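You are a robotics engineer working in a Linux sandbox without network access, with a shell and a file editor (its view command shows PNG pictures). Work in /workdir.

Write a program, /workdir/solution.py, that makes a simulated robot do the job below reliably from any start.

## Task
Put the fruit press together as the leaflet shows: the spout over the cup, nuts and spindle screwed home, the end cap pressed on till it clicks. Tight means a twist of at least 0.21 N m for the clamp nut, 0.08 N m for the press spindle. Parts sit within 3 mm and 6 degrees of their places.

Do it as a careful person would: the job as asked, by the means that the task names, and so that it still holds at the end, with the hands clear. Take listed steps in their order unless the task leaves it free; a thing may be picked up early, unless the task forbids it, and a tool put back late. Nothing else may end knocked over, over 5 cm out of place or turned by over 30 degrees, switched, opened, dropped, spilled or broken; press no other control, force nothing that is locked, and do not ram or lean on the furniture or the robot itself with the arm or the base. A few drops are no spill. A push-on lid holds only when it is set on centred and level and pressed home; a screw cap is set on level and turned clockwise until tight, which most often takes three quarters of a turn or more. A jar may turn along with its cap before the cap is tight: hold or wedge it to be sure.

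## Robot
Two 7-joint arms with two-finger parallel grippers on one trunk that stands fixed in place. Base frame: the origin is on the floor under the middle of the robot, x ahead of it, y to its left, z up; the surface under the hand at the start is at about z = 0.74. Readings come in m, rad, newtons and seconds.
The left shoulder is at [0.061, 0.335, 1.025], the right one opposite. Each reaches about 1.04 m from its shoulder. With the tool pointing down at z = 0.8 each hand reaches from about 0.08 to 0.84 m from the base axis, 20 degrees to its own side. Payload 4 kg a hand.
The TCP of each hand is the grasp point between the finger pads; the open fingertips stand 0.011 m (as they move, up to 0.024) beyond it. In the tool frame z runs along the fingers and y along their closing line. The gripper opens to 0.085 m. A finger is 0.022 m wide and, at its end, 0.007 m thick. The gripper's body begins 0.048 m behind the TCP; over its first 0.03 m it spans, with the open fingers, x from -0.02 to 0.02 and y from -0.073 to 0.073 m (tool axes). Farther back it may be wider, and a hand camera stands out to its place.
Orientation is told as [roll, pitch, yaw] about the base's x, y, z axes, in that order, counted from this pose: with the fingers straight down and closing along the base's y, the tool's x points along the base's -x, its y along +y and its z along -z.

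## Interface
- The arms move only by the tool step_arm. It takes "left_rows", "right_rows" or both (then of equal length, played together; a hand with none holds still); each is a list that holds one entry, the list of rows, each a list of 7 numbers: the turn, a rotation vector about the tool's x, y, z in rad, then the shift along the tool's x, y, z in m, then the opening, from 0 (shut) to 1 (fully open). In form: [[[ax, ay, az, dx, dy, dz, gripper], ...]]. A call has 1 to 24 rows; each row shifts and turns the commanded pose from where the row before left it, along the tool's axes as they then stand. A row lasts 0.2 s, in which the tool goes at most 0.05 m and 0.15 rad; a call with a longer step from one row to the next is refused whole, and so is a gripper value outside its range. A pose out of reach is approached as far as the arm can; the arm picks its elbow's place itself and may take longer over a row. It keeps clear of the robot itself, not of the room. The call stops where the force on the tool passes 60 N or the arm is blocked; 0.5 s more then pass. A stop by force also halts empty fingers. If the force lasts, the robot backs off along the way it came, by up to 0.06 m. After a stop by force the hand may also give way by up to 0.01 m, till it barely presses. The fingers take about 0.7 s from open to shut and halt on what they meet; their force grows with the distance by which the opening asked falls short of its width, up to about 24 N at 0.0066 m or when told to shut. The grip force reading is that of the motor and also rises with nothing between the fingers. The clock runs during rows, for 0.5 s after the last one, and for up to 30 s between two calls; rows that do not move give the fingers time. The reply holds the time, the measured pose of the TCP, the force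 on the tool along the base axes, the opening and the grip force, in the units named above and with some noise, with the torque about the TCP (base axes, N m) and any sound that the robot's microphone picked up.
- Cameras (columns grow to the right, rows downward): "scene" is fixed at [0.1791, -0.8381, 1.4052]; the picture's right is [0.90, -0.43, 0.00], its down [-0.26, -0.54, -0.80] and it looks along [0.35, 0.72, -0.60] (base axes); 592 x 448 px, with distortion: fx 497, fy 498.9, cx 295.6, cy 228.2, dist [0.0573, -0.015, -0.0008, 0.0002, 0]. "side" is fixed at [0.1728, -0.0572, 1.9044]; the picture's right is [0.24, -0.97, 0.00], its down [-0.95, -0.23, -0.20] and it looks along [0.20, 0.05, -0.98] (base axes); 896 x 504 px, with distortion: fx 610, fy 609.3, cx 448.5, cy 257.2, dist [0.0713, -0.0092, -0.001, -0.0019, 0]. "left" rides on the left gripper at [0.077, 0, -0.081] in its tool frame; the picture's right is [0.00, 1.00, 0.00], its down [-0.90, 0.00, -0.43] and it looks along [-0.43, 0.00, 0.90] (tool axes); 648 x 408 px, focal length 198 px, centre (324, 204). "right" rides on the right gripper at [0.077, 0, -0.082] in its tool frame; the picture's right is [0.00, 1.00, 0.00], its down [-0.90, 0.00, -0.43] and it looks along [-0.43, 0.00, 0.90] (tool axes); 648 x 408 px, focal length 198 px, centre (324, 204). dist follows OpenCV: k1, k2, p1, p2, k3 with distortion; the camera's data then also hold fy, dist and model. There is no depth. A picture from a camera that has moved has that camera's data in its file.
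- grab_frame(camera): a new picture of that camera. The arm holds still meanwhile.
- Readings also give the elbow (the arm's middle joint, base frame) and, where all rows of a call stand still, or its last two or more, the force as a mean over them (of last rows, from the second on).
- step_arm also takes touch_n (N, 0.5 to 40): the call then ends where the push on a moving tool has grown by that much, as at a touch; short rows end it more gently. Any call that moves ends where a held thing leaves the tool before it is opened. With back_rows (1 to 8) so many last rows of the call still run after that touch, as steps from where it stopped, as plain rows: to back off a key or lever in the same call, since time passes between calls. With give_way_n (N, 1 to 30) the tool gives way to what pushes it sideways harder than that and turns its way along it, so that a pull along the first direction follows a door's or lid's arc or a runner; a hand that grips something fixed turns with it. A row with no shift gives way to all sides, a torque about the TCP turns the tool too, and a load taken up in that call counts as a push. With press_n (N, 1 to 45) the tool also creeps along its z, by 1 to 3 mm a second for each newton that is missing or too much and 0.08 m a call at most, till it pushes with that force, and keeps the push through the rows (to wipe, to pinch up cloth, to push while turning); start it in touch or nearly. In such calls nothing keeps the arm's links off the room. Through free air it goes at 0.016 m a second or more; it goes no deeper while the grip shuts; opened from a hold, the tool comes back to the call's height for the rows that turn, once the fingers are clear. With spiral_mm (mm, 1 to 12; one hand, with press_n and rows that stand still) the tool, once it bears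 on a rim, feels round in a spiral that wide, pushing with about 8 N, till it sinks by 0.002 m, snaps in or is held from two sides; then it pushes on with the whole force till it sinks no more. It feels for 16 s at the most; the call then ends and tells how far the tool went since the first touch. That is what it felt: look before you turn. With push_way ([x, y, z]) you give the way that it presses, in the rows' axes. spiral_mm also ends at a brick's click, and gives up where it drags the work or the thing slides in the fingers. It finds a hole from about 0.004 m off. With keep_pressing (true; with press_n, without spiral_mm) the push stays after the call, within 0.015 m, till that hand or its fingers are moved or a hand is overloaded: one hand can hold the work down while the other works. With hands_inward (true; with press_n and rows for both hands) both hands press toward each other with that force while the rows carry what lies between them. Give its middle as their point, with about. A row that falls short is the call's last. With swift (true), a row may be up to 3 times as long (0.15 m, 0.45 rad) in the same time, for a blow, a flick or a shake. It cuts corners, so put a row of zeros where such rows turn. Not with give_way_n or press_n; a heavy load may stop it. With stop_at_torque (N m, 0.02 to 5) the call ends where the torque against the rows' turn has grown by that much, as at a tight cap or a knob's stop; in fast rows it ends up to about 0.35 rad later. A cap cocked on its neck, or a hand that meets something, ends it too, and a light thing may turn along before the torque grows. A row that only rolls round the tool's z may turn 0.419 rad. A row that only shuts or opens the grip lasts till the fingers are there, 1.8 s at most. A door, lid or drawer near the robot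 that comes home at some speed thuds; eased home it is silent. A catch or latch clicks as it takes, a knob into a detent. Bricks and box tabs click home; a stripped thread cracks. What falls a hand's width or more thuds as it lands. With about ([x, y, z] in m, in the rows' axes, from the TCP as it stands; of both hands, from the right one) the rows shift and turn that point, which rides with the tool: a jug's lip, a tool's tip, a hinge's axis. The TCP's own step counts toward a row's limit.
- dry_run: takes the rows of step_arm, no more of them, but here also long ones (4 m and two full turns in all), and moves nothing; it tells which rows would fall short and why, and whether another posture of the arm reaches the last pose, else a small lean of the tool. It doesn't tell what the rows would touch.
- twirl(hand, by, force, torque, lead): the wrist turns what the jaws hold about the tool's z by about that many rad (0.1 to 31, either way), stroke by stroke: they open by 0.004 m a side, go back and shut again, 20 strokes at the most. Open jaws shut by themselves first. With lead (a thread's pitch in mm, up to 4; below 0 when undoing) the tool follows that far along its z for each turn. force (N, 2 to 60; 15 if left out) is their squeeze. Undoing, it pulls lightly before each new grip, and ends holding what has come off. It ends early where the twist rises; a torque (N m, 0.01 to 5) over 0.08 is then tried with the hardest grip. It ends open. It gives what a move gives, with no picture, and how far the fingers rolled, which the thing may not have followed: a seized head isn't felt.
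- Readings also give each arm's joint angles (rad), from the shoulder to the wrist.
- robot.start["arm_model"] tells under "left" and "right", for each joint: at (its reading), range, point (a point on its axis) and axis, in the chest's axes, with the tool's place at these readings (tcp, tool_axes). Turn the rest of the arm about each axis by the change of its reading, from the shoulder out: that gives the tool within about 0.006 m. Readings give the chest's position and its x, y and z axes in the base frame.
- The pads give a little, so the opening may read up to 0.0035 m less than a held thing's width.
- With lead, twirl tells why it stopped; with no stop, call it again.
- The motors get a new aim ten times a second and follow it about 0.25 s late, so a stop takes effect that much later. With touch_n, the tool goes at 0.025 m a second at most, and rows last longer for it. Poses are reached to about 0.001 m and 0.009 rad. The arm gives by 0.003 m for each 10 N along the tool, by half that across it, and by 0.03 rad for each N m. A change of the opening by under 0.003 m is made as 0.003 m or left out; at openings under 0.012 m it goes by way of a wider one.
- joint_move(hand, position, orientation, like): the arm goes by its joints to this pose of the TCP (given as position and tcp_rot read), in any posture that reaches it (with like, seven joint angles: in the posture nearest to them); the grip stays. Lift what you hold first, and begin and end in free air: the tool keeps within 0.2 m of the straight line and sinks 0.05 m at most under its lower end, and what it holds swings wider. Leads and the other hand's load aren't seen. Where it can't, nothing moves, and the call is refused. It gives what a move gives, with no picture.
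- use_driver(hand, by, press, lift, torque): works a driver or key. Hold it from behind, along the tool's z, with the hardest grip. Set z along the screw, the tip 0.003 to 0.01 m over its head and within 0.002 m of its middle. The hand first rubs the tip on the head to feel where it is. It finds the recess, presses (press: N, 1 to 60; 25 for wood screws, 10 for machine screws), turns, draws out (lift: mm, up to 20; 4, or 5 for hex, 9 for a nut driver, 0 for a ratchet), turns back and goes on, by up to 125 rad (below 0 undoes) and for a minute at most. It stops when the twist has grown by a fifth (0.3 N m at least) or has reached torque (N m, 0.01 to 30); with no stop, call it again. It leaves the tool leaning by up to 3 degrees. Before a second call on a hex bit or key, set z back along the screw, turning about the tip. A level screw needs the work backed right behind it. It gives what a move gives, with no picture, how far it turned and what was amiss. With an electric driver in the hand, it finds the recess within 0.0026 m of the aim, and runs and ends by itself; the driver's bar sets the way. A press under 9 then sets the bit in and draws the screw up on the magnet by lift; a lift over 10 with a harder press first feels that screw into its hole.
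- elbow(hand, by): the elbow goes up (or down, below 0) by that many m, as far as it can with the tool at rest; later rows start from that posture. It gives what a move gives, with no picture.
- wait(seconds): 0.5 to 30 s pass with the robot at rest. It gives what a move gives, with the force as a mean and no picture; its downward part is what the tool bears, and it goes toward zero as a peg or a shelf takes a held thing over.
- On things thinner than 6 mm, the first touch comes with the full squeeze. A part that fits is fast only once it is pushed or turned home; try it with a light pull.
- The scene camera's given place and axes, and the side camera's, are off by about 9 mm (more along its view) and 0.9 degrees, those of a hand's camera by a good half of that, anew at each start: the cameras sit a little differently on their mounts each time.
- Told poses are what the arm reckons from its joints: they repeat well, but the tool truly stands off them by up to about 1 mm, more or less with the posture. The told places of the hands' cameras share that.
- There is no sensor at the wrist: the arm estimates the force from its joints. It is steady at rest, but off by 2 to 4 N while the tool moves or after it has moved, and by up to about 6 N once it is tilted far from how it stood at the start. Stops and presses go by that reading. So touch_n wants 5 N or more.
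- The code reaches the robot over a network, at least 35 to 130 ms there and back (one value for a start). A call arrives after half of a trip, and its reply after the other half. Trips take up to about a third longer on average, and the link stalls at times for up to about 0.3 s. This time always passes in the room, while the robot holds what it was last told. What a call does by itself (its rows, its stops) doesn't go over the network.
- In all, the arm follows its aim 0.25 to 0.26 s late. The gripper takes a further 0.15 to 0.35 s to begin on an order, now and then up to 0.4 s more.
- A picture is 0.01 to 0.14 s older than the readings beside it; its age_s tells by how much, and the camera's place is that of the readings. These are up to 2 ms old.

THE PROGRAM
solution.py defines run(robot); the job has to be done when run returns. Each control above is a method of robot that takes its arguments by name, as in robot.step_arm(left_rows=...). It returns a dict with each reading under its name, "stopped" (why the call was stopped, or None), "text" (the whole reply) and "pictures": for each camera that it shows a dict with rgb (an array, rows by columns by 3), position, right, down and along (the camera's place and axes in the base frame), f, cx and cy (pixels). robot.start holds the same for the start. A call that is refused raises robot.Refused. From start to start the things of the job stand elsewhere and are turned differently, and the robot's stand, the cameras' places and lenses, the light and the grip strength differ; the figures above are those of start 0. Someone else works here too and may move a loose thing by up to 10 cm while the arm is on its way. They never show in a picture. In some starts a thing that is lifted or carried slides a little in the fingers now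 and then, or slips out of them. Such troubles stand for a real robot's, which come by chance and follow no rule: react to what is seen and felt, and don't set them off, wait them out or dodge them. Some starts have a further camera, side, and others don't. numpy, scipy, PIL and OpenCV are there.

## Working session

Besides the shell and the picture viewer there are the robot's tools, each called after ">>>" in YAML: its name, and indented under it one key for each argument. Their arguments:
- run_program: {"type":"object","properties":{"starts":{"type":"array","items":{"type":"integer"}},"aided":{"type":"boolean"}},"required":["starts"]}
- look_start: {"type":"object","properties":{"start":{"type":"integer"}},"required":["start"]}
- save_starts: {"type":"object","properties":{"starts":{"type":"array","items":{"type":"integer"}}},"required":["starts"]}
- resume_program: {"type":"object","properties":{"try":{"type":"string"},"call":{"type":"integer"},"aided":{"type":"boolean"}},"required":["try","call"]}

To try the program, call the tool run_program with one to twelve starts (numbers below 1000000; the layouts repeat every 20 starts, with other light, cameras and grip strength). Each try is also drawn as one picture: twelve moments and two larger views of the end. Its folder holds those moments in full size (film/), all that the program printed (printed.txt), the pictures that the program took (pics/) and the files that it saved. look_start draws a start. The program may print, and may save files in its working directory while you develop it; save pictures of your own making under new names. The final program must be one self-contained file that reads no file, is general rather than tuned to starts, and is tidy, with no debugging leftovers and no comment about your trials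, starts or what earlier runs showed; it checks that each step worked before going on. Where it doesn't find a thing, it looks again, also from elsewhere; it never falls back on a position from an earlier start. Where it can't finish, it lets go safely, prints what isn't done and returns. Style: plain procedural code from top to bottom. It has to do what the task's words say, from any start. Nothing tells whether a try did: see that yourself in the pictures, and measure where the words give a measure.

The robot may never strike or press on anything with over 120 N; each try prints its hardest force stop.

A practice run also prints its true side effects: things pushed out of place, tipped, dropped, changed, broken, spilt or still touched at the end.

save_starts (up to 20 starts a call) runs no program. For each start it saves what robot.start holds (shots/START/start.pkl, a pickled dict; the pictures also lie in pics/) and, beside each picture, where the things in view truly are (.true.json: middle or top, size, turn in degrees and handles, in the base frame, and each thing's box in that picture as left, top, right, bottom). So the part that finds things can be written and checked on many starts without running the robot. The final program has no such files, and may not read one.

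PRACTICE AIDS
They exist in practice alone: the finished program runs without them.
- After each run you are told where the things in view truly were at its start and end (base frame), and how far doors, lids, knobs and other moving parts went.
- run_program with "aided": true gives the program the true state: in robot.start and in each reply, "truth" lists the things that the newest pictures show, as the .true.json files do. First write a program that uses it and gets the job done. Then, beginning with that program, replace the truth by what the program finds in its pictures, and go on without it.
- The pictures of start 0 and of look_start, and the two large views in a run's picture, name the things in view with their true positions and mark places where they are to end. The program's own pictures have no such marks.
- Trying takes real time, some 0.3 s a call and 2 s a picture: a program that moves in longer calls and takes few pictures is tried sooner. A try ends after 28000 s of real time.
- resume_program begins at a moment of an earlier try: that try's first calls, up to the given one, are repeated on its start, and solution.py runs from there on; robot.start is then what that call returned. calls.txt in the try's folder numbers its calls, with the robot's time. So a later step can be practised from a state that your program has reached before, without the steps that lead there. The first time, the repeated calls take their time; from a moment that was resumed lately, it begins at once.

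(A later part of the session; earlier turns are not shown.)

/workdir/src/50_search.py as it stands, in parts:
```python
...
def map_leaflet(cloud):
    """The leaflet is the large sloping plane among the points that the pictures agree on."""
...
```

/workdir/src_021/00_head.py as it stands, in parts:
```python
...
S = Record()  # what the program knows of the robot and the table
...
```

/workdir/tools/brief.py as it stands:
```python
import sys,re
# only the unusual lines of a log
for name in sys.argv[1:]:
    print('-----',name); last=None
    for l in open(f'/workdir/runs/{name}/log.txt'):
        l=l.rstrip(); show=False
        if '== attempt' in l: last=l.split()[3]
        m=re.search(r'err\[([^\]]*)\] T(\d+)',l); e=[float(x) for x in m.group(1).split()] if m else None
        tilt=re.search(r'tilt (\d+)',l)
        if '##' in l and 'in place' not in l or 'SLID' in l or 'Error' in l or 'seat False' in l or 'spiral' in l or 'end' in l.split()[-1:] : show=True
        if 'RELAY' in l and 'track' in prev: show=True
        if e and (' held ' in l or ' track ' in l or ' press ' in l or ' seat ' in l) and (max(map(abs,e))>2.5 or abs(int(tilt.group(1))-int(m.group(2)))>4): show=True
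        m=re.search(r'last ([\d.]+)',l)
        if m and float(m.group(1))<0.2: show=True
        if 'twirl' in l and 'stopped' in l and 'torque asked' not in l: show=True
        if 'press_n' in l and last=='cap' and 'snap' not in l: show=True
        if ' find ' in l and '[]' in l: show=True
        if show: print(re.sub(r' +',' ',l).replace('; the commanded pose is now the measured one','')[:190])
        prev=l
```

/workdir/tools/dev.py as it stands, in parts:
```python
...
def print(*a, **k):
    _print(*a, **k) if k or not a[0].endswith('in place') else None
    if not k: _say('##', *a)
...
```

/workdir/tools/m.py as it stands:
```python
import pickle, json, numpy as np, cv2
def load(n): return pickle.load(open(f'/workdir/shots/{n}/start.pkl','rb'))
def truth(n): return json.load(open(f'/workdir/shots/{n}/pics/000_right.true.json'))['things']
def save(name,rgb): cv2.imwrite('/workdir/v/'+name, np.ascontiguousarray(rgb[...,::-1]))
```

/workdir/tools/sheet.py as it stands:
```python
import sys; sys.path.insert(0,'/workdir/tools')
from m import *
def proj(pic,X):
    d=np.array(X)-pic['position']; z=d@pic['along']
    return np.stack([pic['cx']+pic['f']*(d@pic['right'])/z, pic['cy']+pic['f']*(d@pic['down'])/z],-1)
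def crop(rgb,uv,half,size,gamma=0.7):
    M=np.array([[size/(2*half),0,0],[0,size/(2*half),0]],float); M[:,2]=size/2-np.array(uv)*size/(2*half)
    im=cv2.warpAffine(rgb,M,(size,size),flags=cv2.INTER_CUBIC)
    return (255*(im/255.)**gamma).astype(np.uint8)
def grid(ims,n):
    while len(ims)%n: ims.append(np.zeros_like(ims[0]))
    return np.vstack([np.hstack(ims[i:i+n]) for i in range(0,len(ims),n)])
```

>>> run_program:
  starts: [30,32,33,34,56,37,38,48]
  aided: true

```text
start 30: the program ran to its end; ended at 1590 s after 687 calls; force stops 0; side effects: none; picture: runs/026_start30/film.png
truly, at the start (base frame, m): press base middle [0.53, 0.028, 0.837], turned -91.0 degrees; juice cup middle [0.538, -0.342, 0.768], turned 90.0 degrees; juice tray middle [0.609, 0.436, 0.764], turned -133.0 degrees; press basket middle [0.587, 0.285, 0.777], turned 91.0 degrees; strainer disc middle [0.485, 0.278, 0.76], turned 97.0 degrees; plunger middle [0.41, 0.45, 0.785], turned 134.0 degrees; yoke bar middle [0.605, -0.282, 0.758], turned -94.0 degrees; hand wheel middle [0.379, -0.337, 0.756], turned 73.0 degrees; spacer sleeve middle [0.353, -0.407, 0.77], turned -147.0 degrees; thick washer middle [0.343, 0.014, 0.744], turned 57.0 degrees; spacer sleeve middle [0.538, -0.195, 0.78], turned 90.0 degrees; thick washer middle [0.47, -0.195, 0.754], turned 90.0 degrees; press spindle middle [0.538, -0.265, 0.787], turned 90.0 degrees; end cap middle [0.481, -0.237, 0.759], turned 151.0 degrees; clamp nut middle [0.381, 0.106, 0.749], turned -77.0 degrees; clamp nut middle [0.385, -0.169, 0.759], turned 24.0 degrees
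truly, at the end (base frame, m): press base middle [0.53, 0.028, 0.837], turned -91.0 degrees; juice cup middle [0.467, 0.029, 0.773], turned 172.0 degrees; juice tray middle [0.546, 0.029, 0.802], turned -92.0 degrees; press basket middle [0.559, 0.027, 0.827], turned 60.0 degrees; strainer disc middle [0.56, 0.028, 0.81], turned 37.0 degrees; plunger middle [0.56, 0.029, 0.839], turned 70.0 degrees; yoke bar middle [0.56, 0.028, 0.903], turned -91.0 degrees; hand wheel middle [0.56, 0.028, 0.933], turned 102.0 degrees; spacer sleeve middle [0.562, 0.11, 0.865], turned 141.0 degrees; thick washer middle [0.561, 0.109, 0.915], turned 72.0 degrees; spacer sleeve middle [0.558, -0.054, 0.865], turned 96.0 degrees; thick washer middle [0.558, -0.053, 0.915], turned 51.0 degrees; press spindle middle [0.56, 0.028, 0.912], turned 107.0 degrees; end cap middle [0.56, 0.028, 0.948], turned 166.0 degrees; clamp nut middle [0.561, 0.11, 0.928], turned -94.0 degrees; clamp nut middle [0.558, -0.054, 0.928], turned 6.0 degrees
strainer: the strainer is not where it was
plunger: the left hand has met something (stopped in row 9 (left hand): the held thing left the tool; the commanded pose is now the measured one)
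plunger: the plunger has slipped out of the fingers

start 32: the simulator could not run this start; take another

start 33: the simulator could not run this start; take another

start 34: the program ran to its end; ended at 1728 s after 815 calls; force stops 0; side effects: none; picture: runs/026_start34/film.png
truly, at the start (base frame, m): press base middle [0.553, 0.095, 0.837], turned -95.0 degrees; juice cup middle [0.588, -0.292, 0.768], turned 90.0 degrees; juice tray middle [0.643, 0.512, 0.764], turned 5.0 degrees; press basket middle [0.661, 0.327, 0.777], turned -4.0 degrees; strainer disc middle [0.539, 0.323, 0.76], turned -49.0 degrees; plunger middle [0.468, 0.479, 0.785], turned -26.0 degrees; yoke bar middle [0.66, -0.19, 0.758], turned -90.0 degrees; hand wheel middle [0.421, -0.395, 0.746], turned 140.0 degrees; spacer sleeve middle [0.413, 0.072, 0.77], turned -85.0 degrees; thick washer middle [0.507, -0.371, 0.744], turned -25.0 degrees; spacer sleeve middle [0.588, -0.145, 0.78], turned 90.0 degrees; thick washer middle [0.491, -0.175, 0.754], turned 45.0 degrees; press spindle middle [0.567, -0.187, 0.764], turned 7.0 degrees; end cap middle [0.527, -0.237, 0.759], turned -36.0 degrees; clamp nut middle [0.477, -0.062, 0.759], turned 99.0 degrees; clamp nut middle [0.623, -0.375, 0.749], turned -58.0 degrees
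truly, at the end (base frame, m): press base middle [0.553, 0.095, 0.837], turned -95.0 degrees; juice cup middle [0.491, 0.1, 0.773], turned 89.0 degrees; juice tray middle [0.57, 0.093, 0.802], turned -96.0 degrees; press basket middle [0.583, 0.093, 0.827], turned -42.0 degrees; strainer disc middle [0.584, 0.093, 0.81], turned -171.0 degrees; plunger middle [0.584, 0.094, 0.839], turned -75.0 degrees; yoke bar middle [0.584, 0.092, 0.903], turned 85.0 degrees; hand wheel middle [0.584, 0.092, 0.933], turned -168.0 degrees; spacer sleeve middle [0.59, 0.174, 0.865], turned -76.0 degrees; thick washer middle [0.576, 0.011, 0.915], turned 60.0 degrees; spacer sleeve middle [0.576, 0.011, 0.865], turned 100.0 degrees; thick washer middle [0.591, 0.174, 0.915], turned 66.0 degrees; press spindle middle [0.584, 0.092, 0.912], turned -172.0 degrees; end cap middle [0.584, 0.092, 0.948], turned 1.0 degrees; clamp nut middle [0.576, 0.011, 0.928], turned 90.0 degrees; clamp nut middle [0.591, 0.174, 0.928], turned -79.0 degrees
strainer: the left hand has met something (stopped in row 10 (left hand): the held thing left the tool; the commanded pose is now the measured one)
strainer: the strainer has slipped out of the fingers
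washer: the right hand has met something (stopped in row 1 (right hand): the held thing left the tool; the commanded pose is now the measured one)
washer: the washer has slipped out of the fingers

start 56: the simulator could not run this start; take another

start 37: the simulator could not run this start; take another

start 38: the program ran to its end; ended at 792 s after 518 calls; force stops 0; side effects: none; picture: runs/026_start38/film.png
truly, at the start (base frame, m): press base middle [0.441, 0.046, 0.837], turned -75.0 degrees; juice cup middle [0.438, -0.342, 0.768], turned 90.0 degrees; juice tray middle [0.47, 0.545, 0.76], turned 146.0 degrees; press basket middle [0.516, 0.287, 0.777], turned 173.0 degrees; strainer disc middle [0.281, 0.5, 0.76], turned 175.0 degrees; plunger middle [0.315, 0.398, 0.785], turned 89.0 degrees; yoke bar middle [0.51, -0.24, 0.758], turned -90.0 degrees; hand wheel middle [0.438, -0.135, 0.756], turned -79.0 degrees; spacer sleeve middle [0.243, -0.338, 0.77], turned 27.0 degrees; thick washer middle [0.713, -0.222, 0.744], turned -25.0 degrees; spacer sleeve middle [0.438, -0.195, 0.78], turned 90.0 degrees; thick washer middle [0.392, -0.219, 0.754], turned -165.0 degrees; press spindle middle [0.418, -0.291, 0.764], turned 157.0 degrees; end cap middle [0.358, -0.262, 0.759], turned 90.0 degrees; clamp nut middle [0.265, -0.143, 0.759], turned -85.0 degrees; clamp nut middle [0.282, -0.046, 0.749], turned -63.0 degrees
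truly, at the end (base frame, m): press base middle [0.441, 0.046, 0.837], turned -75.0 degrees; juice cup middle [0.379, 0.03, 0.773], turned 34.0 degrees; juice tray middle [0.456, 0.049, 0.802], turned -75.0 degrees; press basket middle [0.469, 0.052, 0.827], turned 143.0 degrees; strainer disc middle [0.469, 0.052, 0.81], turned 115.0 degrees; plunger middle [0.469, 0.052, 0.839], turned 43.0 degrees; yoke bar middle [0.47, 0.054, 0.903], turned -76.0 degrees; hand wheel middle [0.438, -0.135, 0.756], turned -79.0 degrees; spacer sleeve middle [0.49, -0.027, 0.865], turned 57.0 degrees; thick washer middle [0.709, -0.222, 0.744], turned -18.0 degrees; spacer sleeve middle [0.449, 0.133, 0.865], turned 127.0 degrees; thick washer middle [0.449, 0.133, 0.915], turned -112.0 degrees; press spindle middle [0.419, -0.29, 0.764], turned 68.0 degrees; end cap middle [0.358, -0.262, 0.759], turned 90.0 degrees; clamp nut middle [0.265, -0.143, 0.759], turned -85.0 degrees; clamp nut middle [0.282, -0.046, 0.749], turned -63.0 degrees
the right hand has met something (stopped in row 3 (right hand): the held thing left the tool; the commanded pose is now the measured one)
cup: the cup has slipped out of the fingers
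washer: the right hand has met something (stopped in row 5 (right hand): the held thing left the tool; the commanded pose is now the measured one)
washer: the washer has slipped out of the fingers
washer: the right hand has met something (stopped in row 2 (right hand): the arm was blocked (forearm on something outside); the commanded pose is now the measured one)
washer: the right hand has met something (stopped in row 4 (right hand): the arm was blocked (forearm on something outside); the commanded pose is now the measured one)
washer: the right hand has met something (stopped in row 7 (right hand): the arm was blocked; the commanded pose is now the measured one)
washer: the right hand has met something (stopped in row 3 (right hand): the arm was blocked; the commanded pose is now the measured one)
washer: the right hand has met something (stopped in row 9 (right hand): the arm was blocked (forearm on something outside); the commanded pose is now the measured one)
washer: the right hand has met something (stopped in row 4 (right hand): the arm was blocked (forearm on something outside); the commanded pose is now the measured one)
washer: the right hand has met something (stopped in row 5 (right hand): the arm was blocked (forearm on something outside); the commanded pose is now the measured one)
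washer: the right hand has met something (stopped in row 6 (right hand): the arm was blocked (forearm on something outside); the commanded pose is now the measured one)
washer: the right hand has met something (stopped in row 7 (right hand): the arm was blocked (forearm on something outside); the commanded pose is now the measured one)
washer: the right hand has met something (stopped in row 2 (right hand): the arm was blocked (forearm on something outside); the commanded pose is now the measured one)
washer: the right hand has met something (stopped in row 2 (right hand): the arm was blocked; the commanded pose is now the measured one)
washer: the right hand has met something (stopped in row 4 (right hand): the arm was blocked; the commanded pose is now the measured one)
hands: the right hand has met something (stopped in row 4 (right hand): the arm was blocked (forearm on something outside); the commanded pose is now the measured one)
Not done: washer, nut, nut, spindle, wheel, cap

start 48: the simulator could not run this start; take another
```

```bash
cd /workdir; python tools/brief.py $(ls runs | grep ^026) | grep -v "SLID\|press_n': 20" | cut -c1-200
```

```text
----- 026_start30
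[253|49] ## strainer: the strainer is not where it was
[349|69] ## plunger: the left hand has met something (stopped in row 9 (left hand): the held thing left the tool)
[352|69] ## plunger: the plunger has slipped out of the fingers
[1447|156] seat False wheel@[556.8 27.6 921. ] tilt 3 s0.00 err[-3. -0.6 -6. ] T0 miss [-2.9 -0.4 -6. ]
[1463|156] plan wheel@[556.8 27.6 921. ] tilt 3 s0.00 err[-3. -0.6 -6. ] T0 left seat c0.0 lean3/0 yaw164/149 st0,0,0,0 o21
[1590|171] end
----- 026_start32
----- 026_start33
----- 026_start34
[167|35] held tray@[583.9 92.4 810.6] tilt 0 s0.00 err[ 0.9 -0.4 2.6] T1 dyaw-0.0 off [ 0.4 -0.5 0.4] w2.0
[255|50] ## strainer: the left hand has met something (stopped in row 10 (left hand): the held thing left the tool)
[258|50] ## strainer: the strainer has slipped out of the fingers
[565|102] ## washer: the right hand has met something (stopped in row 1 (right hand): the held thing left the tool)
[567|102] ## washer: the washer has slipped out of the fingers
[958|137] plan nut@[ 623.5 -374.4 740. ] tilt 0 s0.61 err[0.5 0.6 0.5] T0 right RELAY [ 465. -150. 778.7] c8.8 lean0/0 yaw-180/-150 st0,0,0,0 o21
[1307|160] step_arm {'press_n': 8, 'spiral_mm': 4} [568.1 92.8 950.6] F [-1.7, 0.8, 0.3] Tz -0.19 w 0.0273 ['the left tool went since the first touch: [-0.0001, 0.0001, -0.0152]', 'stopped i
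[1322|162] seat False spindle@[584.5 92.2 891.2] tilt 0 s0.00 err[ 0.4 0.4 -0.3] T0 miss [ 0.6 -0.4 15.2]
[1489|171] plan wheel@[ 420.6 -394.6 740. ] tilt 0 s0.67 err[-0.4 0.4 0. ] T0 right RELAY [ 510. -120. 772.] c9.0 lean0/0 yaw-195/-150 st0,0,0,0 o21
[1608|187] plan cap@[ 527.1 -236.4 750. ] tilt 0 s0.55 err[0.1 0.6 0. ] T0 right RELAY [ 465. -150. 778.5] c8.3 lean0/0 yaw-165/-150 st0,0,0,0 o21
[1728|201] end
----- 026_start37
----- 026_start38
[104|26] ## cup: the right hand has met something (stopped in row 3 (right hand): the held thing left the tool)
[107|26] ## cup: the cup has slipped out of the fingers
[208|47] track tray@[465.4 528.9 744.6] tilt 8 s0.47 err[ 2.7 -2.6 -1.5] T10 dyaw0.8 last 0.36
[211|48] held tray@[465. 528.6 745.9] tilt 10 s0.00 err[ 2.8 -1.4 -0.3] T10 dyaw-1.3 off [-3.8 -0.1 1.3] w2.3
[223|49] held tray@[469.7 52.5 808.4] tilt 0 s0.00 err[-0.8 3.9 -1.6] T1 dyaw-0.1 off [-3.8 -0.1 1.3] w2.3
[625|113] ## washer: the right hand has met something (stopped in row 5 (right hand): the held thing left the tool)
[628|113] ## washer: the washer has slipped out of the fingers
[644|116] ## washer: the right hand has met something (stopped in row 2 (right hand): the arm was blocked (forearm on something outside))
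[648|116] ## washer: the right hand has met something (stopped in row 4 (right hand): the arm was blocked (forearm on something outside))
[666|120] ## washer: the right hand has met something (stopped in row 7 (right hand): the arm was blocked)
[669|120] ## washer: the right hand has met something (stopped in row 3 (right hand): the arm was blocked)
[686|124] ## washer: the right hand has met something (stopped in row 9 (right hand): the arm was blocked (forearm on something outside))
[691|124] ## washer: the right hand has met something (stopped in row 4 (right hand): the arm was blocked (forearm on something outside))
[696|124] ## washer: the right hand has met something (stopped in row 5 (right hand): the arm was blocked (forearm on something outside))
[701|124] ## washer: the right hand has met something (stopped in row 6 (right hand): the arm was blocked (forearm on something outside))
[706|124] ## washer: the right hand has met something (stopped in row 7 (right hand): the arm was blocked (forearm on something outside))
[722|125] ## washer: the right hand has met something (stopped in row 2 (right hand): the arm was blocked (forearm on something outside))
[756|133] ## washer: the right hand has met something (stopped in row 2 (right hand): the arm was blocked)
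[776|137] ## washer: the right hand has met something (stopped in row 4 (right hand): the arm was blocked)
[782|137] ## hands: the right hand has met something (stopped in row 4 (right hand): the arm was blocked (forearm on something outside))
[792|137] ## Not done: washer, nut, nut, spindle, wheel, cap
[792|137] end
----- 026_start48
----- 026_start56
```

```bash
cd /workdir; df -h . /tmp | cat; free -m; du -sh runs; for r in 32 33 37 48 56; do ls -la runs/026_start$r | head -8; tail -2 runs/026_start$r/log.txt | cut -c1-200; done
```

```text
Filesystem      Size  Used Avail Use% Mounted on
/dev/vda        252G  5.5G   76G   7% /
/dev/vda        252G  5.5G   76G   7% /
               total        used        free      shared  buff/cache   available
Mem:            3984         288        3783          13          72        3695
Swap:              0           0           0
3.9G	runs
total 104
drwxr-xr-x  4 agent agent  4096 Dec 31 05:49 .
drwxr-xr-x 67 agent agent  4096 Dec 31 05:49 ..
drwxr-xr-x  2 agent agent  4096 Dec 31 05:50 .link
-rw-r--r--  1 agent agent     0 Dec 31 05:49 log.txt
drwxr-xr-x  2 agent agent  4096 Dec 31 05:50 pics
-rw-r--r--  1 agent agent     0 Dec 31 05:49 printed.txt
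-rw-r--r--  1 agent agent 89403 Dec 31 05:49 solution.py
total 104
drwxr-xr-x  4 agent agent  4096 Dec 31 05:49 .
drwxr-xr-x 67 agent agent  4096 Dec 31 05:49 ..
drwxr-xr-x  2 agent agent  4096 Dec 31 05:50 .link
-rw-r--r--  1 agent agent     0 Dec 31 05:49 log.txt
drwxr-xr-x  2 agent agent  4096 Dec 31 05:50 pics
-rw-r--r--  1 agent agent     0 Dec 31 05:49 printed.txt
-rw-r--r--  1 agent agent 89403 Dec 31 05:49 solution.py
total 104
drwxr-xr-x  4 agent agent  4096 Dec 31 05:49 .
drwxr-xr-x 67 agent agent  4096 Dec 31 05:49 ..
drwxr-xr-x  2 agent agent  4096 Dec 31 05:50 .link
-rw-r--r--  1 agent agent     0 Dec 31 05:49 log.txt
drwxr-xr-x  2 agent agent  4096 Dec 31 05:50 pics
-rw-r--r--  1 agent agent     0 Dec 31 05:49 printed.txt
-rw-r--r--  1 agent agent 89403 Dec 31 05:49 solution.py
total 104
drwxr-xr-x  4 agent agent  4096 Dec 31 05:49 .
drwxr-xr-x 67 agent agent  4096 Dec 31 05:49 ..
drwxr-xr-x  2 agent agent  4096 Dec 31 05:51 .link
-rw-r--r--  1 agent agent     0 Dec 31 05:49 log.txt
drwxr-xr-x  2 agent agent  4096 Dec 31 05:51 pics
-rw-r--r--  1 agent agent     0 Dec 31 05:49 printed.txt
-rw-r--r--  1 agent agent 89403 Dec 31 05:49 solution.py
total 104
drwxr-xr-x  4 agent agent  4096 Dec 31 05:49 .
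drwxr-xr-x 67 agent agent  4096 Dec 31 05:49 ..
drwxr-xr-x  2 agent agent  4096 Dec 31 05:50 .link
-rw-r--r--  1 agent agent     0 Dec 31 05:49 log.txt
drwxr-xr-x  2 agent agent  4096 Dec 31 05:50 pics
-rw-r--r--  1 agent agent     0 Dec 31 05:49 printed.txt
-rw-r--r--  1 agent agent 89403 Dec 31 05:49 solution.py
```

```bash
cd /workdir && f(){ awk -F'[][|]' -v a=$2 -v b=$3 '$2>=a && $2<=b' runs/$1/log.txt | sed 's/  */ /g; s/; the commanded pose is now the measured one//' | cut -c1-${4:-230}; echo; }; f 026_start38 595 780
```

```text
[605|110] track washer@[ 712.7 -221.8 740. ] tilt 0 s0.42 err[-0.3 0.2 0. ] T0 last 0.67
[605|110] plan washer@[ 712.7 -221.8 740. ] tilt 0 s0.42 err[-0.3 0.2 0. ] T0 right seat c1.9 lean0/0 yaw-270/-151 st0,0,0,0 o21
[608|111] track washer@[ 712.9 -221.8 740. ] tilt 0 s0.42 err[-0.1 0.2 0. ] T0 last 0.68
[618|111] feel left -1.3 xy [-0.2 -0.2] F [-1.6, 0.8, 1.2] 
[619|112] track washer@[ 713.3 -222.1 740. ] tilt 0 s0.42 err[ 0.3 -0.1 0. ] T0 last 0.59
[622|113] held washer@[ 713. -221.5 739.5] tilt 0 s0.00 err[-0.1 0.5 -0.5] T0 off [-0.5 -0.2 -0.5] w22.0
[625|113] step_arm {} [ 712.4 -222.3 875.7] F [-1.3, 0.7, 0.3] Tz -0.08 w 0.0 ['stopped in row 5 (right hand): the held thing left the tool']
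[625|113] ## washer: the right hand has met something (stopped in row 5 (right hand): the held thing left the tool)
[628|113] ## washer: the washer has slipped out of the fingers
[630|113] == attempt washer t=630.30 real 1375
[644|116] step_arm {} [ 644.6 -148.9 1028.6] F [-1.1, -0.9, -0.4] Tz 0.17 w 0.0498 ['the right forearm leant on something, up to 71 N', 'hardest press of base, trunk or arm so far: 70 N', 'stops so far: 1', 'stopped in row 2 (righ
[644|116] ## washer: the right hand has met something (stopped in row 2 (right hand): the arm was blocked (forearm on something outside))
[646|116] == attempt washer t=646.20 real 1388
[648|116] step_arm {} [ 646.6 -150.7 1042.8] F [-2.3, 0.3, -0.1] Tz -0.04 w 0.0498 ['the right forearm leant on something, up to 69 N', 'hardest press of base, trunk or arm so far: 70 N', 'stops so far: 2', 'stopped in row 4 (righ
[648|116] ## washer: the right hand has met something (stopped in row 4 (right hand): the arm was blocked (forearm on something outside))
[650|116] step_arm {} [ 635.9 -150.8 1032.3] F [0.2, 1.0, -1.4] Tz 0.23 w 0.0498 ['the right forearm leant on something, up to 65 N', 'hardest press of base, trunk or arm so far: 70 N', 'stops so far: 3', 'stopped in row 3 (right 
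[652|116] step_arm {} [ 632.6 -149.5 1035.4] F [-1.5, 0.6, 1.0] Tz 0.15 w 0.0498 ['the right forearm leant on something, up to 51 N', 'hardest press of base, trunk or arm so far: 70 N', 'stops so far: 4', 'stopped in row 3 (right 
[652|116] == attempt washer t=652.40 real 1393
[666|120] step_arm {} [ 661.6 -196.1 1036.6] F [-2.1, 1.1, -0.2] Tz 0.18 w 0.0498 ['the right forearm leant on something, up to 32 N', 'hardest press of base, trunk or arm so far: 70 N', 'stops so far: 5', 'stopped in row 7 (right
[666|120] ## washer: the right hand has met something (stopped in row 7 (right hand): the arm was blocked)
[667|120] step_arm {} [ 660.3 -194.7 1035.9] F [-1.7, -0.2, 0.4] Tz 0.05 w 0.0498 ['the right forearm leant on something, up to 38 N', 'hardest press of base, trunk or arm so far: 70 N', 'stops so far: 6', 'stopped in row 3 (right
[668|120] step_arm {} [ 659.4 -194.7 1035.8] F [-1.0, -0.5, 0.6] Tz -0.03 w 0.0498 ['the right forearm leant on something, up to 30 N', 'hardest press of base, trunk or arm so far: 70 N', 'stops so far: 7', 'stopped in row 2 (righ
[668|120] == attempt washer t=668.10 real 1406
[669|120] step_arm {} [ 660.9 -196. 1035.6] F [-2.8, 0.4, 0.8] Tz -0.1 w 0.0498 ['the right forearm leant on something, up to 23 N', 'hardest press of base, trunk or arm so far: 70 N', 'stops so far: 8', 'stopped in row 3 (right h
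[669|120] ## washer: the right hand has met something (stopped in row 3 (right hand): the arm was blocked)
[671|120] step_arm {} [ 659.5 -195.3 1035.2] F [-2.0, 0.2, -0.7] Tz 0.03 w 0.0498 ['the right forearm leant on something, up to 44 N', 'hardest press of base, trunk or arm so far: 70 N', 'stops so far: 9', 'stopped in row 3 (right
[672|120] step_arm {} [ 658.9 -195.6 1034.8] F [-1.4, 1.2, -1.4] Tz 0.04 w 0.0498 ['the right forearm leant on something, up to 64 N', 'hardest press of base, trunk or arm so far: 70 N', 'stops so far: 10', 'stopped in row 2 (righ
[672|120] == attempt washer t=671.90 real 1410
[686|124] step_arm {} [ 645.6 -193.2 1029.8] F [-1.5, -0.4, 1.1] Tz 0.01 w 0.0498 ['the right forearm leant on something, up to 41 N', 'hardest press of base, trunk or arm so far: 70 N', 'stops so far: 11', 'stopped in row 9 (righ
[686|124] ## washer: the right hand has met something (stopped in row 9 (right hand): the arm was blocked (forearm on something outside))
[688|124] == attempt washer t=688.30 real 1425
[691|124] step_arm {} [ 638.5 -192.6 1035.2] F [-0.3, -1.0, -0.1] Tz 0.09 w 0.0498 ['the right forearm leant on something, up to 67 N', 'hardest press of base, trunk or arm so far: 70 N', 'stops so far: 12', 'stopped in row 4 (rig
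[691|124] ## washer: the right hand has met something (stopped in row 4 (right hand): the arm was blocked (forearm on something outside))
[693|124] == attempt washer t=693.00 real 1429
[696|124] step_arm {} [ 631.2 -189.8 1041.8] F [-1.1, -0.8, 3.0] Tz 0.01 w 0.0498 ['the right forearm leant on something, up to 63 N', 'hardest press of base, trunk or arm so far: 70 N', 'stops so far: 13', 'stopped in row 5 (righ
[696|124] ## washer: the right hand has met something (stopped in row 5 (right hand): the arm was blocked (forearm on something outside))
[698|124] == attempt washer t=698.00 real 1433
[701|124] step_arm {} [ 625.1 -182.1 1051.5] F [-0.9, -0.6, 1.0] Tz 0.06 w 0.0498 ['the right forearm leant on something, up to 67 N', 'hardest press of base, trunk or arm so far: 70 N', 'stops so far: 14', 'stopped in row 6 (righ
[701|124] ## washer: the right hand has met something (stopped in row 6 (right hand): the arm was blocked (forearm on something outside))
[703|124] == attempt washer t=703.00 real 1437
[706|124] step_arm {} [ 624.5 -168.3 1058.6] F [-1.1, 0.7, -1.2] Tz 0.16 w 0.0498 ['the right forearm leant on something, up to 67 N', 'hardest press of base, trunk or arm so far: 70 N', 'stops so far: 15', 'stopped in row 7 (righ
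[706|124] ## washer: the right hand has met something (stopped in row 7 (right hand): the arm was blocked (forearm on something outside))
[708|124] == attempt washer t=708.40 real 1442
[722|125] step_arm {} [ 646.2 -164.6 1031.8] F [-1.9, 0.4, 0.3] Tz 0.08 w 0.0498 ['the right forearm leant on something, up to 63 N', 'hardest press of base, trunk or arm so far: 70 N', 'stops so far: 16', 'stopped in row 2 (right
[722|125] ## washer: the right hand has met something (stopped in row 2 (right hand): the arm was blocked (forearm on something outside))
[725|125] == attempt washer t=725.00 real 1455
[738|130] find washer ['washer@[ 709. -221.6 740. ] tilt 0 s0.74 err[0. 0.4 0. ] T0']
[756|133] step_arm {} [ 675.2 -228.4 1034.1] F [-0.7, 0.9, 0.0] Tz -0.02 w 0.0498 ['the right forearm leant on something, up to 48 N', 'hardest press of base, trunk or arm so far: 70 N', 'stops so far: 17', 'stopped in row 2 (righ
[756|133] ## washer: the right hand has met something (stopped in row 2 (right hand): the arm was blocked)
[757|133] step_arm {} [ 673.5 -228.9 1033.7] F [-0.8, 0.9, 1.5] Tz 0.06 w 0.0498 ['the right wrist leant on something, up to 54 N', 'hardest press of base, trunk or arm so far: 70 N', 'stops so far: 18', 'stopped in row 3 (right h
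[759|133] step_arm {} [ 673.9 -228.5 1033.8] F [-0.3, 0.2, 0.2] Tz 0.07 w 0.0498 ['the right wrist leant on something, up to 32 N', 'hardest press of base, trunk or arm so far: 70 N', 'stops so far: 19', 'stopped in row 2 (right h
[759|133] == attempt washer t=758.60 real 1486
[773|137] track washer@[ 708.9 -221.6 740. ] tilt 0 s0.74 err[-0.1 0.4 0. ] T0 last 0.66
[773|137] plan washer@[ 708.9 -221.6 740. ] tilt 0 s0.74 err[-0.1 0.4 0. ] T0 right seat c3.7 lean0/0 yaw-240/-121 st0,0,0,0 o21
[776|137] step_arm {} [ 676.9 -228.4 1033.9] F [-1.9, 1.3, 0.9] Tz 0.19 w 0.0448 ['the right wrist leant on something, up to 43 N', 'hardest press of base, trunk or arm so far: 70 N', 'stops so far: 20', 'stopped in row 4 (right h
[776|137] ## washer: the right hand has met something (stopped in row 4 (right hand): the arm was blocked)
[778|137] step_arm {} [ 675.4 -228.8 1033.7] F [-1.8, 0.1, -0.4] Tz 0.08 w 0.0448 ['the right wrist leant on something, up to 47 N', 'hardest press of base, trunk or arm so far: 70 N', 'stops so far: 21', 'stopped in row 3 (right 
[780|137] step_arm {} [ 676.9 -229.2 1033.8] F [0.2, 0.0, 0.7] Tz 0.03 w 0.0448 ['the right wrist leant on something, up to 35 N', 'hardest press of base, trunk or arm so far: 70 N', 'stops so far: 22', 'stopped in row 2 (right ha
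```

View /workdir/runs/026_start38/film.png

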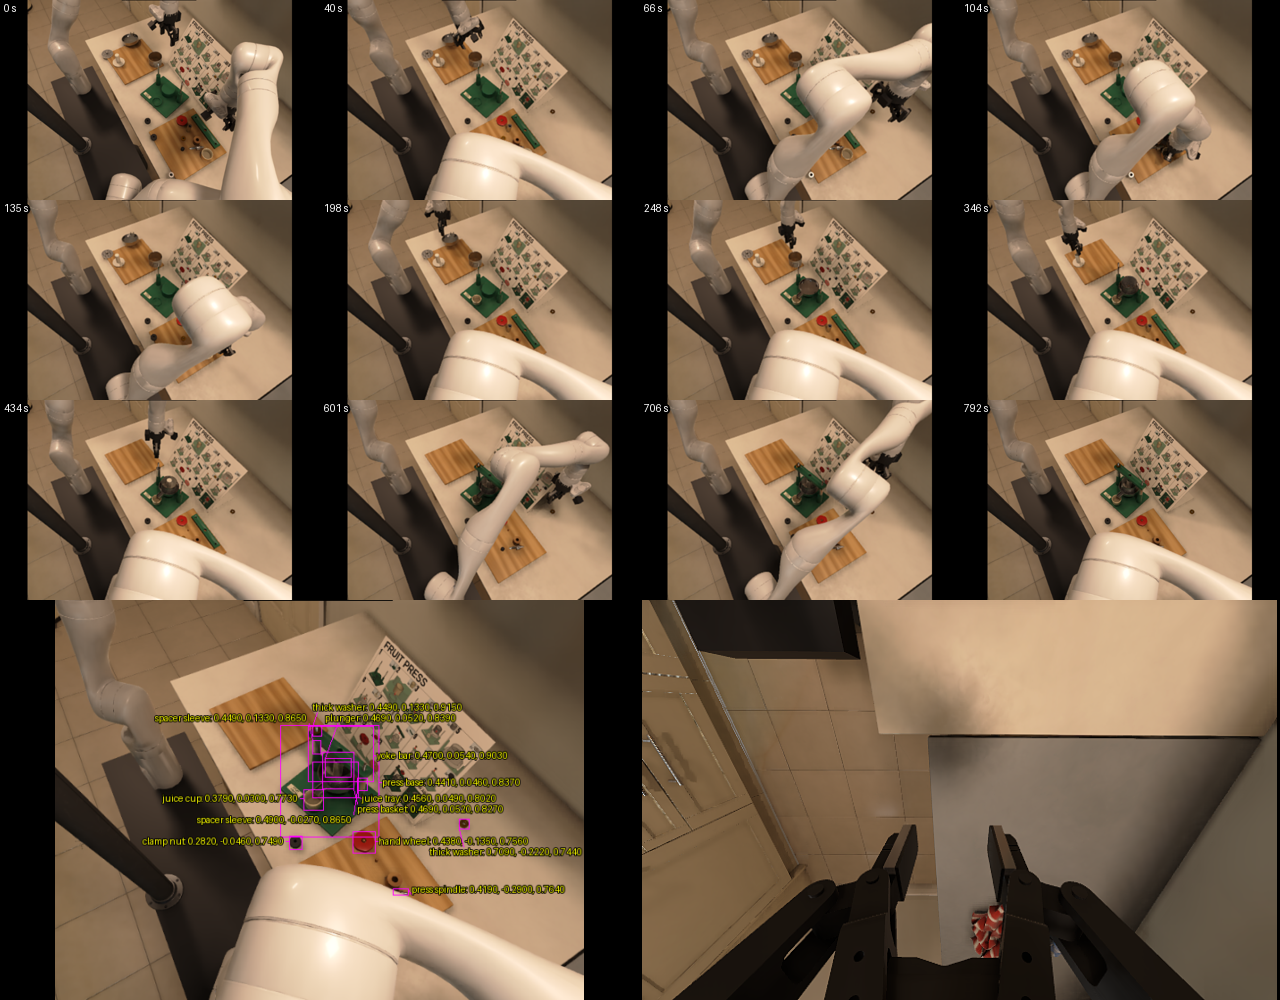

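```bash
cd /workdir && ls runs/026_start38/film shots/18/pics 2>/dev/null; python - <<'E'
import cv2, glob, numpy as np
fs=sorted(glob.glob('runs/026_start38/film/*'))
ims=[cv2.imread(f) for f in fs if '706' in f or '601' in f or '066' in f][:2]
ims+=[cv2.imread(f) for f in sorted(glob.glob('shots/18/pics/*.png'))]
ims=[cv2.resize(i,(int(i.shape[1]*400/i.shape[0]),400)) for i in ims]
rows=[np.hstack(ims[:3]),np.hstack(ims[3:])] if len(ims)>3 else [np.hstack(ims)]
w=max(r.shape[1] for r in rows)
cv2.imwrite('v/a.png',np.vstack([np.pad(r,((0,0),(0,w-r.shape[1]),(0,0))) for r in rows]))
E
```

```text
runs/026_start38/film:
00_0s.png
01_40s.png
02_66s.png
03_104s.png
04_135s.png
05_198s.png
06_248s.png
07_346s.png
08_434s.png
09_601s.png
10_706s.png
11_792s.png

shots/18/pics:
000_left.json
000_left.png
000_left.true.json
000_right.json
000_right.png
000_right.true.json
000_scene.json
000_scene.png
000_scene.true.json
000_side.json
000_side.png
000_side.true.json
```

View /workdir/v/a.png

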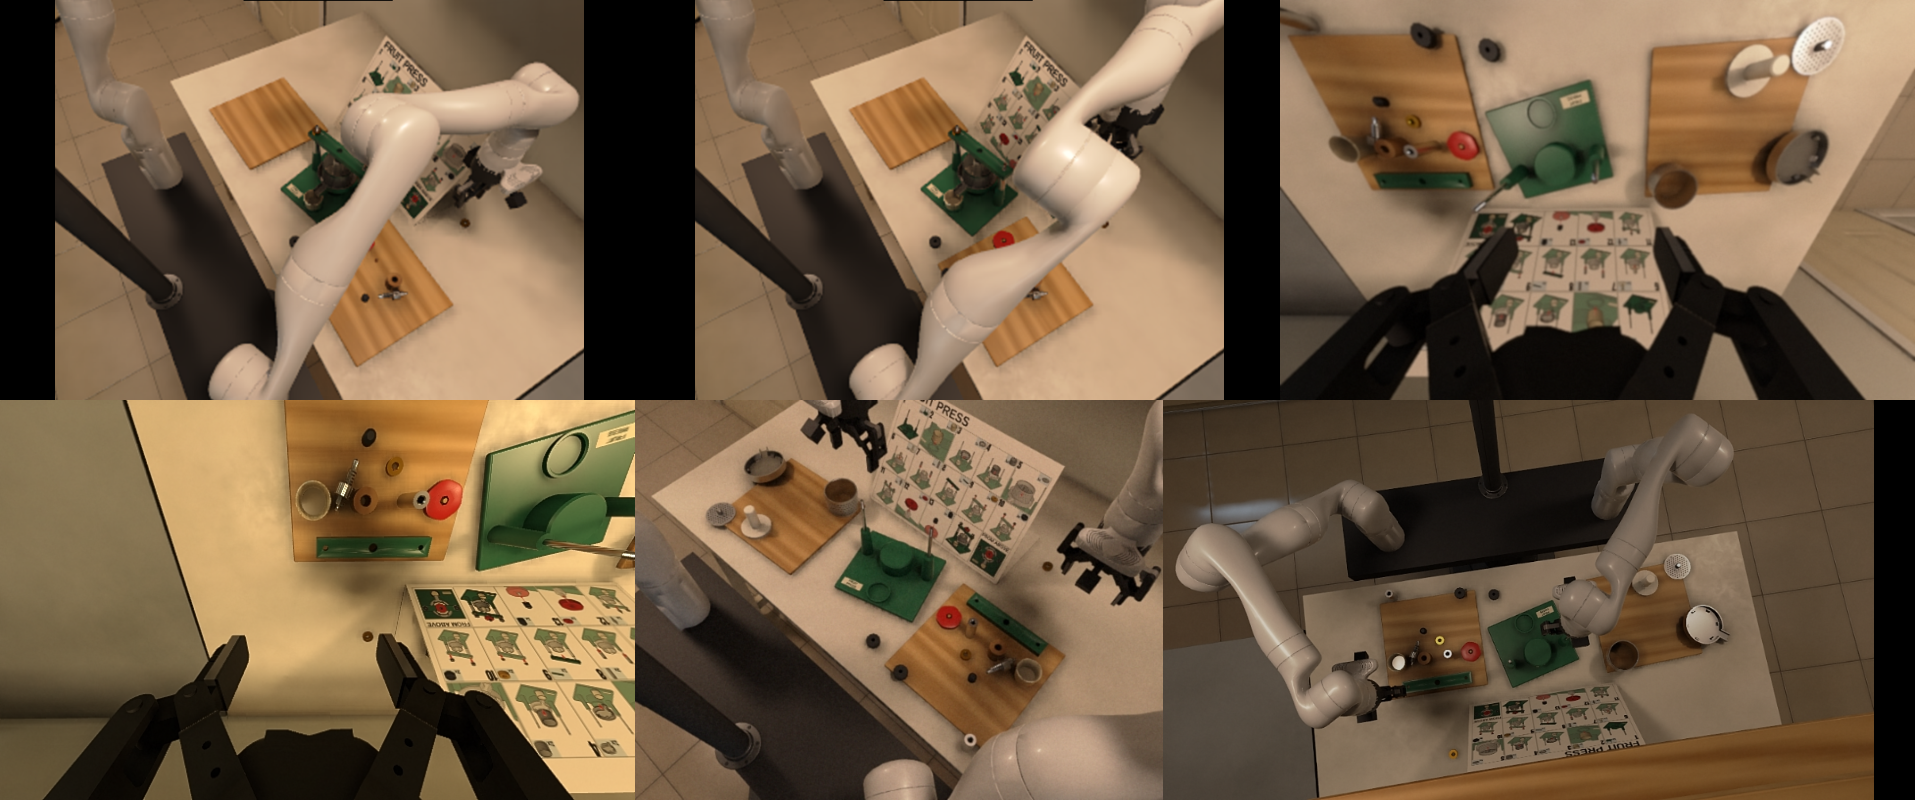

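```bash
cd /workdir && python - <<'E'
import cv2, glob, numpy as np, json, os
ims=[]
for n in range(20):
    f=f'shots/{n}/pics/000_side.png'
    side=os.path.exists(f)
    if not side: f=f'shots/{n}/pics/000_scene.png'
    i=cv2.imread(f); i=(255*(i/255.)**0.75).astype(np.uint8); i=cv2.resize(i,(384,230),interpolation=cv2.INTER_AREA); cv2.putText(i,f"{n} {'side' if side else 'scene'}",(4,16),0,0.6,(0,255,255),2); ims.append(i)
cv2.imwrite('v/a.png',np.vstack([np.hstack(ims[k:k+4]) for k in range(0,20,4)]))
print(json.load(open('shots/18/pics/000_side.json')))
E
grep -l "leant on" runs/*/log.txt
```

```text
{'position': [0.5549, -0.011, 2.2504], 'right': [0.1493, 0.9888, 0.0], 'down': [0.979, -0.1478, -0.1407], 'along': [-0.1391, 0.021, -0.9901], 'f': 653.9, 'cx': 448.5, 'cy': 257.2, 'fy': 653.2, 'dist': [0.0713, -0.0092, -0.001, -0.0019, 0], 'model': 'radial', 'age_s': 0.068}
runs/026_start38/log.txt
```

View /workdir/v/a.png

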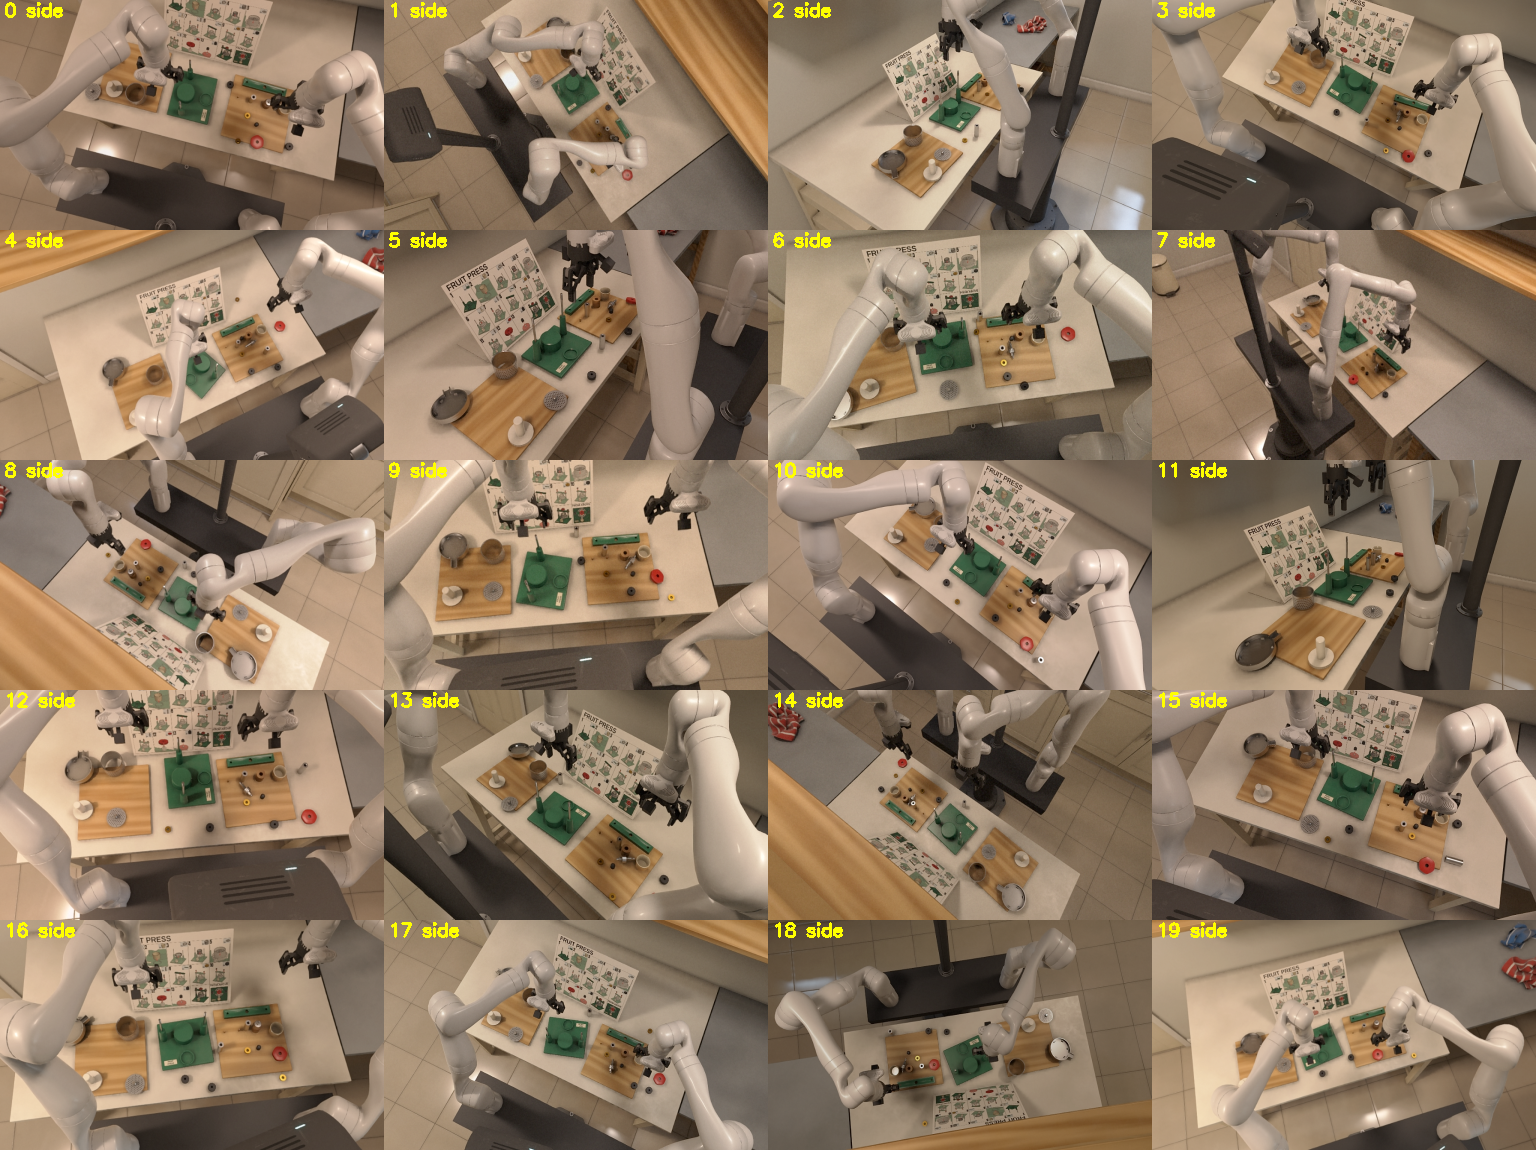

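```bash
cd /workdir && cat > /tmp/sh.py <<'E'
exec(open('tools/lib.py').read())
off={}
for n in range(20):
    T={t['name']:t for t in truth(n)}
    S.table=0.74; S.cloud=pickle.load(open(f'v/cal_{n}.pkl','rb'))[1]; map_leaflet(S.cloud)
    L=S.leaflet; off[n]=T['yoke bar']['centre'][0]
    print(n,'yoke',T['yoke bar']['centre'][:2],'leaflet x %.3f..%.3f y %.3f..%.3f ztop %.3f'%(L[:,0].min(),L[:,0].max(),L[:,1].min(),L[:,1].max(),L[:,2].max()),'foot-yoke %.3f'%(L[:,0].min()-off[n]))
rows=[]
for n in (1,4,7,8,14,17,18):
    im=cv2.imread(f'shots/{n}/pics/000_side.png')[...,::-1].astype(np.float32); J=json.load(open(f'shots/{n}/pics/000_side.json'))
    im=im/np.percentile(im.reshape(-1,3),85,axis=0)
    m=((im[...,0]-im[...,2])/(im.mean(2)+1e-3)>0.33).astype(np.uint8); m=cv2.morphologyEx(m,cv2.MORPH_OPEN,np.ones((5,5)))
    c=max([c for c in cv2.findContours(m,cv2.RETR_EXTERNAL,cv2.CHAIN_APPROX_NONE)[0] if c[:,0,0].min()<2 or c[:,0,1].min()<2 or c[:,0,0].max()>893 or c[:,0,1].max()>501],key=cv2.contourArea)[:,0].astype(np.float32)
    c=c[(c[:,0]>3)&(c[:,1]>3)&(c[:,0]<892)&(c[:,1]<500)]
    K=np.array([[J['f'],0,J['cx']],[0,J['fy'],J['cy']],[0,0,1]]); u=cv2.undistortPoints(c[:,None],K,np.array(J['dist']))[:,0]
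    d=u[:,:1]*J['right']+u[:,1:]*J['down']+np.array(J['along']); s=d[:,0]/-d[:,2]
    cx,cz=J['position'][0]-round(off[n]/0.05-0.2)*0.05-0.01,J['position'][2]
    print(n,'cam',round(cx,3),cz,'slope',np.percentile(s,[10,50,90]),'x-yoke at z=1.39/1.42:',cx+np.percentile(s,20)*(cz-np.array([1.39,1.42])))
E
OMP_NUM_THREADS=1 python /tmp/sh.py
```

```text
0 yoke [0.609, -0.288] leaflet x 0.678..0.834 y -0.210..0.215 ztop 1.008 foot-yoke 0.069
1 yoke [0.579, -0.393] leaflet x 0.626..0.798 y -0.251..0.168 ztop 1.010 foot-yoke 0.047
2 yoke [0.51, -0.14] leaflet x 0.576..0.737 y -0.117..0.315 ztop 1.008 foot-yoke 0.066
3 yoke [0.607, -0.273] leaflet x 0.660..0.853 y -0.113..0.323 ztop 1.006 foot-yoke 0.053
4 yoke [0.56, -0.19] leaflet x 0.619..0.800 y -0.162..0.265 ztop 1.008 foot-yoke 0.059
5 yoke [0.66, -0.19] leaflet x 0.727..0.892 y -0.128..0.281 ztop 1.008 foot-yoke 0.067
6 yoke [0.56, -0.19] leaflet x 0.625..0.781 y -0.078..0.338 ztop 1.008 foot-yoke 0.065
7 yoke [0.56, -0.29] leaflet x 0.612..0.776 y -0.250..0.166 ztop 1.009 foot-yoke 0.052
8 yoke [0.56, -0.19] leaflet x 0.628..0.783 y -0.101..0.312 ztop 1.009 foot-yoke 0.068
9 yoke [0.56, -0.24] leaflet x 0.631..0.797 y -0.146..0.270 ztop 1.008 foot-yoke 0.071
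10 yoke [0.605, -0.282] leaflet x 0.674..0.844 y -0.203..0.225 ztop 1.009 foot-yoke 0.069
11 yoke [0.51, -0.19] leaflet x 0.581..0.746 y -0.110..0.317 ztop 1.008 foot-yoke 0.071
12 yoke [0.514, -0.223] leaflet x 0.579..0.732 y -0.167..0.265 ztop 1.010 foot-yoke 0.065
13 yoke [0.56, -0.19] leaflet x 0.629..0.790 y -0.156..0.269 ztop 1.009 foot-yoke 0.069
14 yoke [0.66, -0.19] leaflet x 0.731..0.893 y -0.132..0.290 ztop 1.008 foot-yoke 0.071
15 yoke [0.61, -0.24] leaflet x 0.683..0.845 y -0.148..0.277 ztop 1.007 foot-yoke 0.073
16 yoke [0.51, -0.19] leaflet x 0.562..0.723 y -0.140..0.297 ztop 1.008 foot-yoke 0.052
17 yoke [0.61, -0.14] leaflet x 0.678..0.853 y -0.077..0.359 ztop 1.007 foot-yoke 0.068
18 yoke [0.51, -0.24] leaflet x 0.582..0.737 y -0.160..0.271 ztop 1.008 foot-yoke 0.072
19 yoke [0.71, -0.14] leaflet x 0.774..0.949 y -0.062..0.361 ztop 1.007 foot-yoke 0.064
1 cam -0.267 2.2364 slope [0.513 0.515 0.517] x-yoke at z=1.39/1.42: [0.168 0.152]
4 cam -0.52 2.1663 slope [0.87  0.871 0.872] x-yoke at z=1.39/1.42: [0.156 0.13 ]
7 cam -0.942 2.0402 slope [1.687 1.692 2.247] x-yoke at z=1.39/1.42: [0.155 0.105]
8 cam 0.128 1.8084 slope [0.088 0.089 0.09 ] x-yoke at z=1.39/1.42: [0.165 0.162]
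14 cam 0.136 1.8293 slope [0.07  0.078 0.085] x-yoke at z=1.39/1.42: [0.167 0.165]
17 cam -0.532 2.2 slope [0.847 0.848 0.848] x-yoke at z=1.39/1.42: [0.154 0.128]
18 cam 0.045 2.2504 slope [0.155 0.156 0.157] x-yoke at z=1.39/1.42: [0.178 0.174]
```

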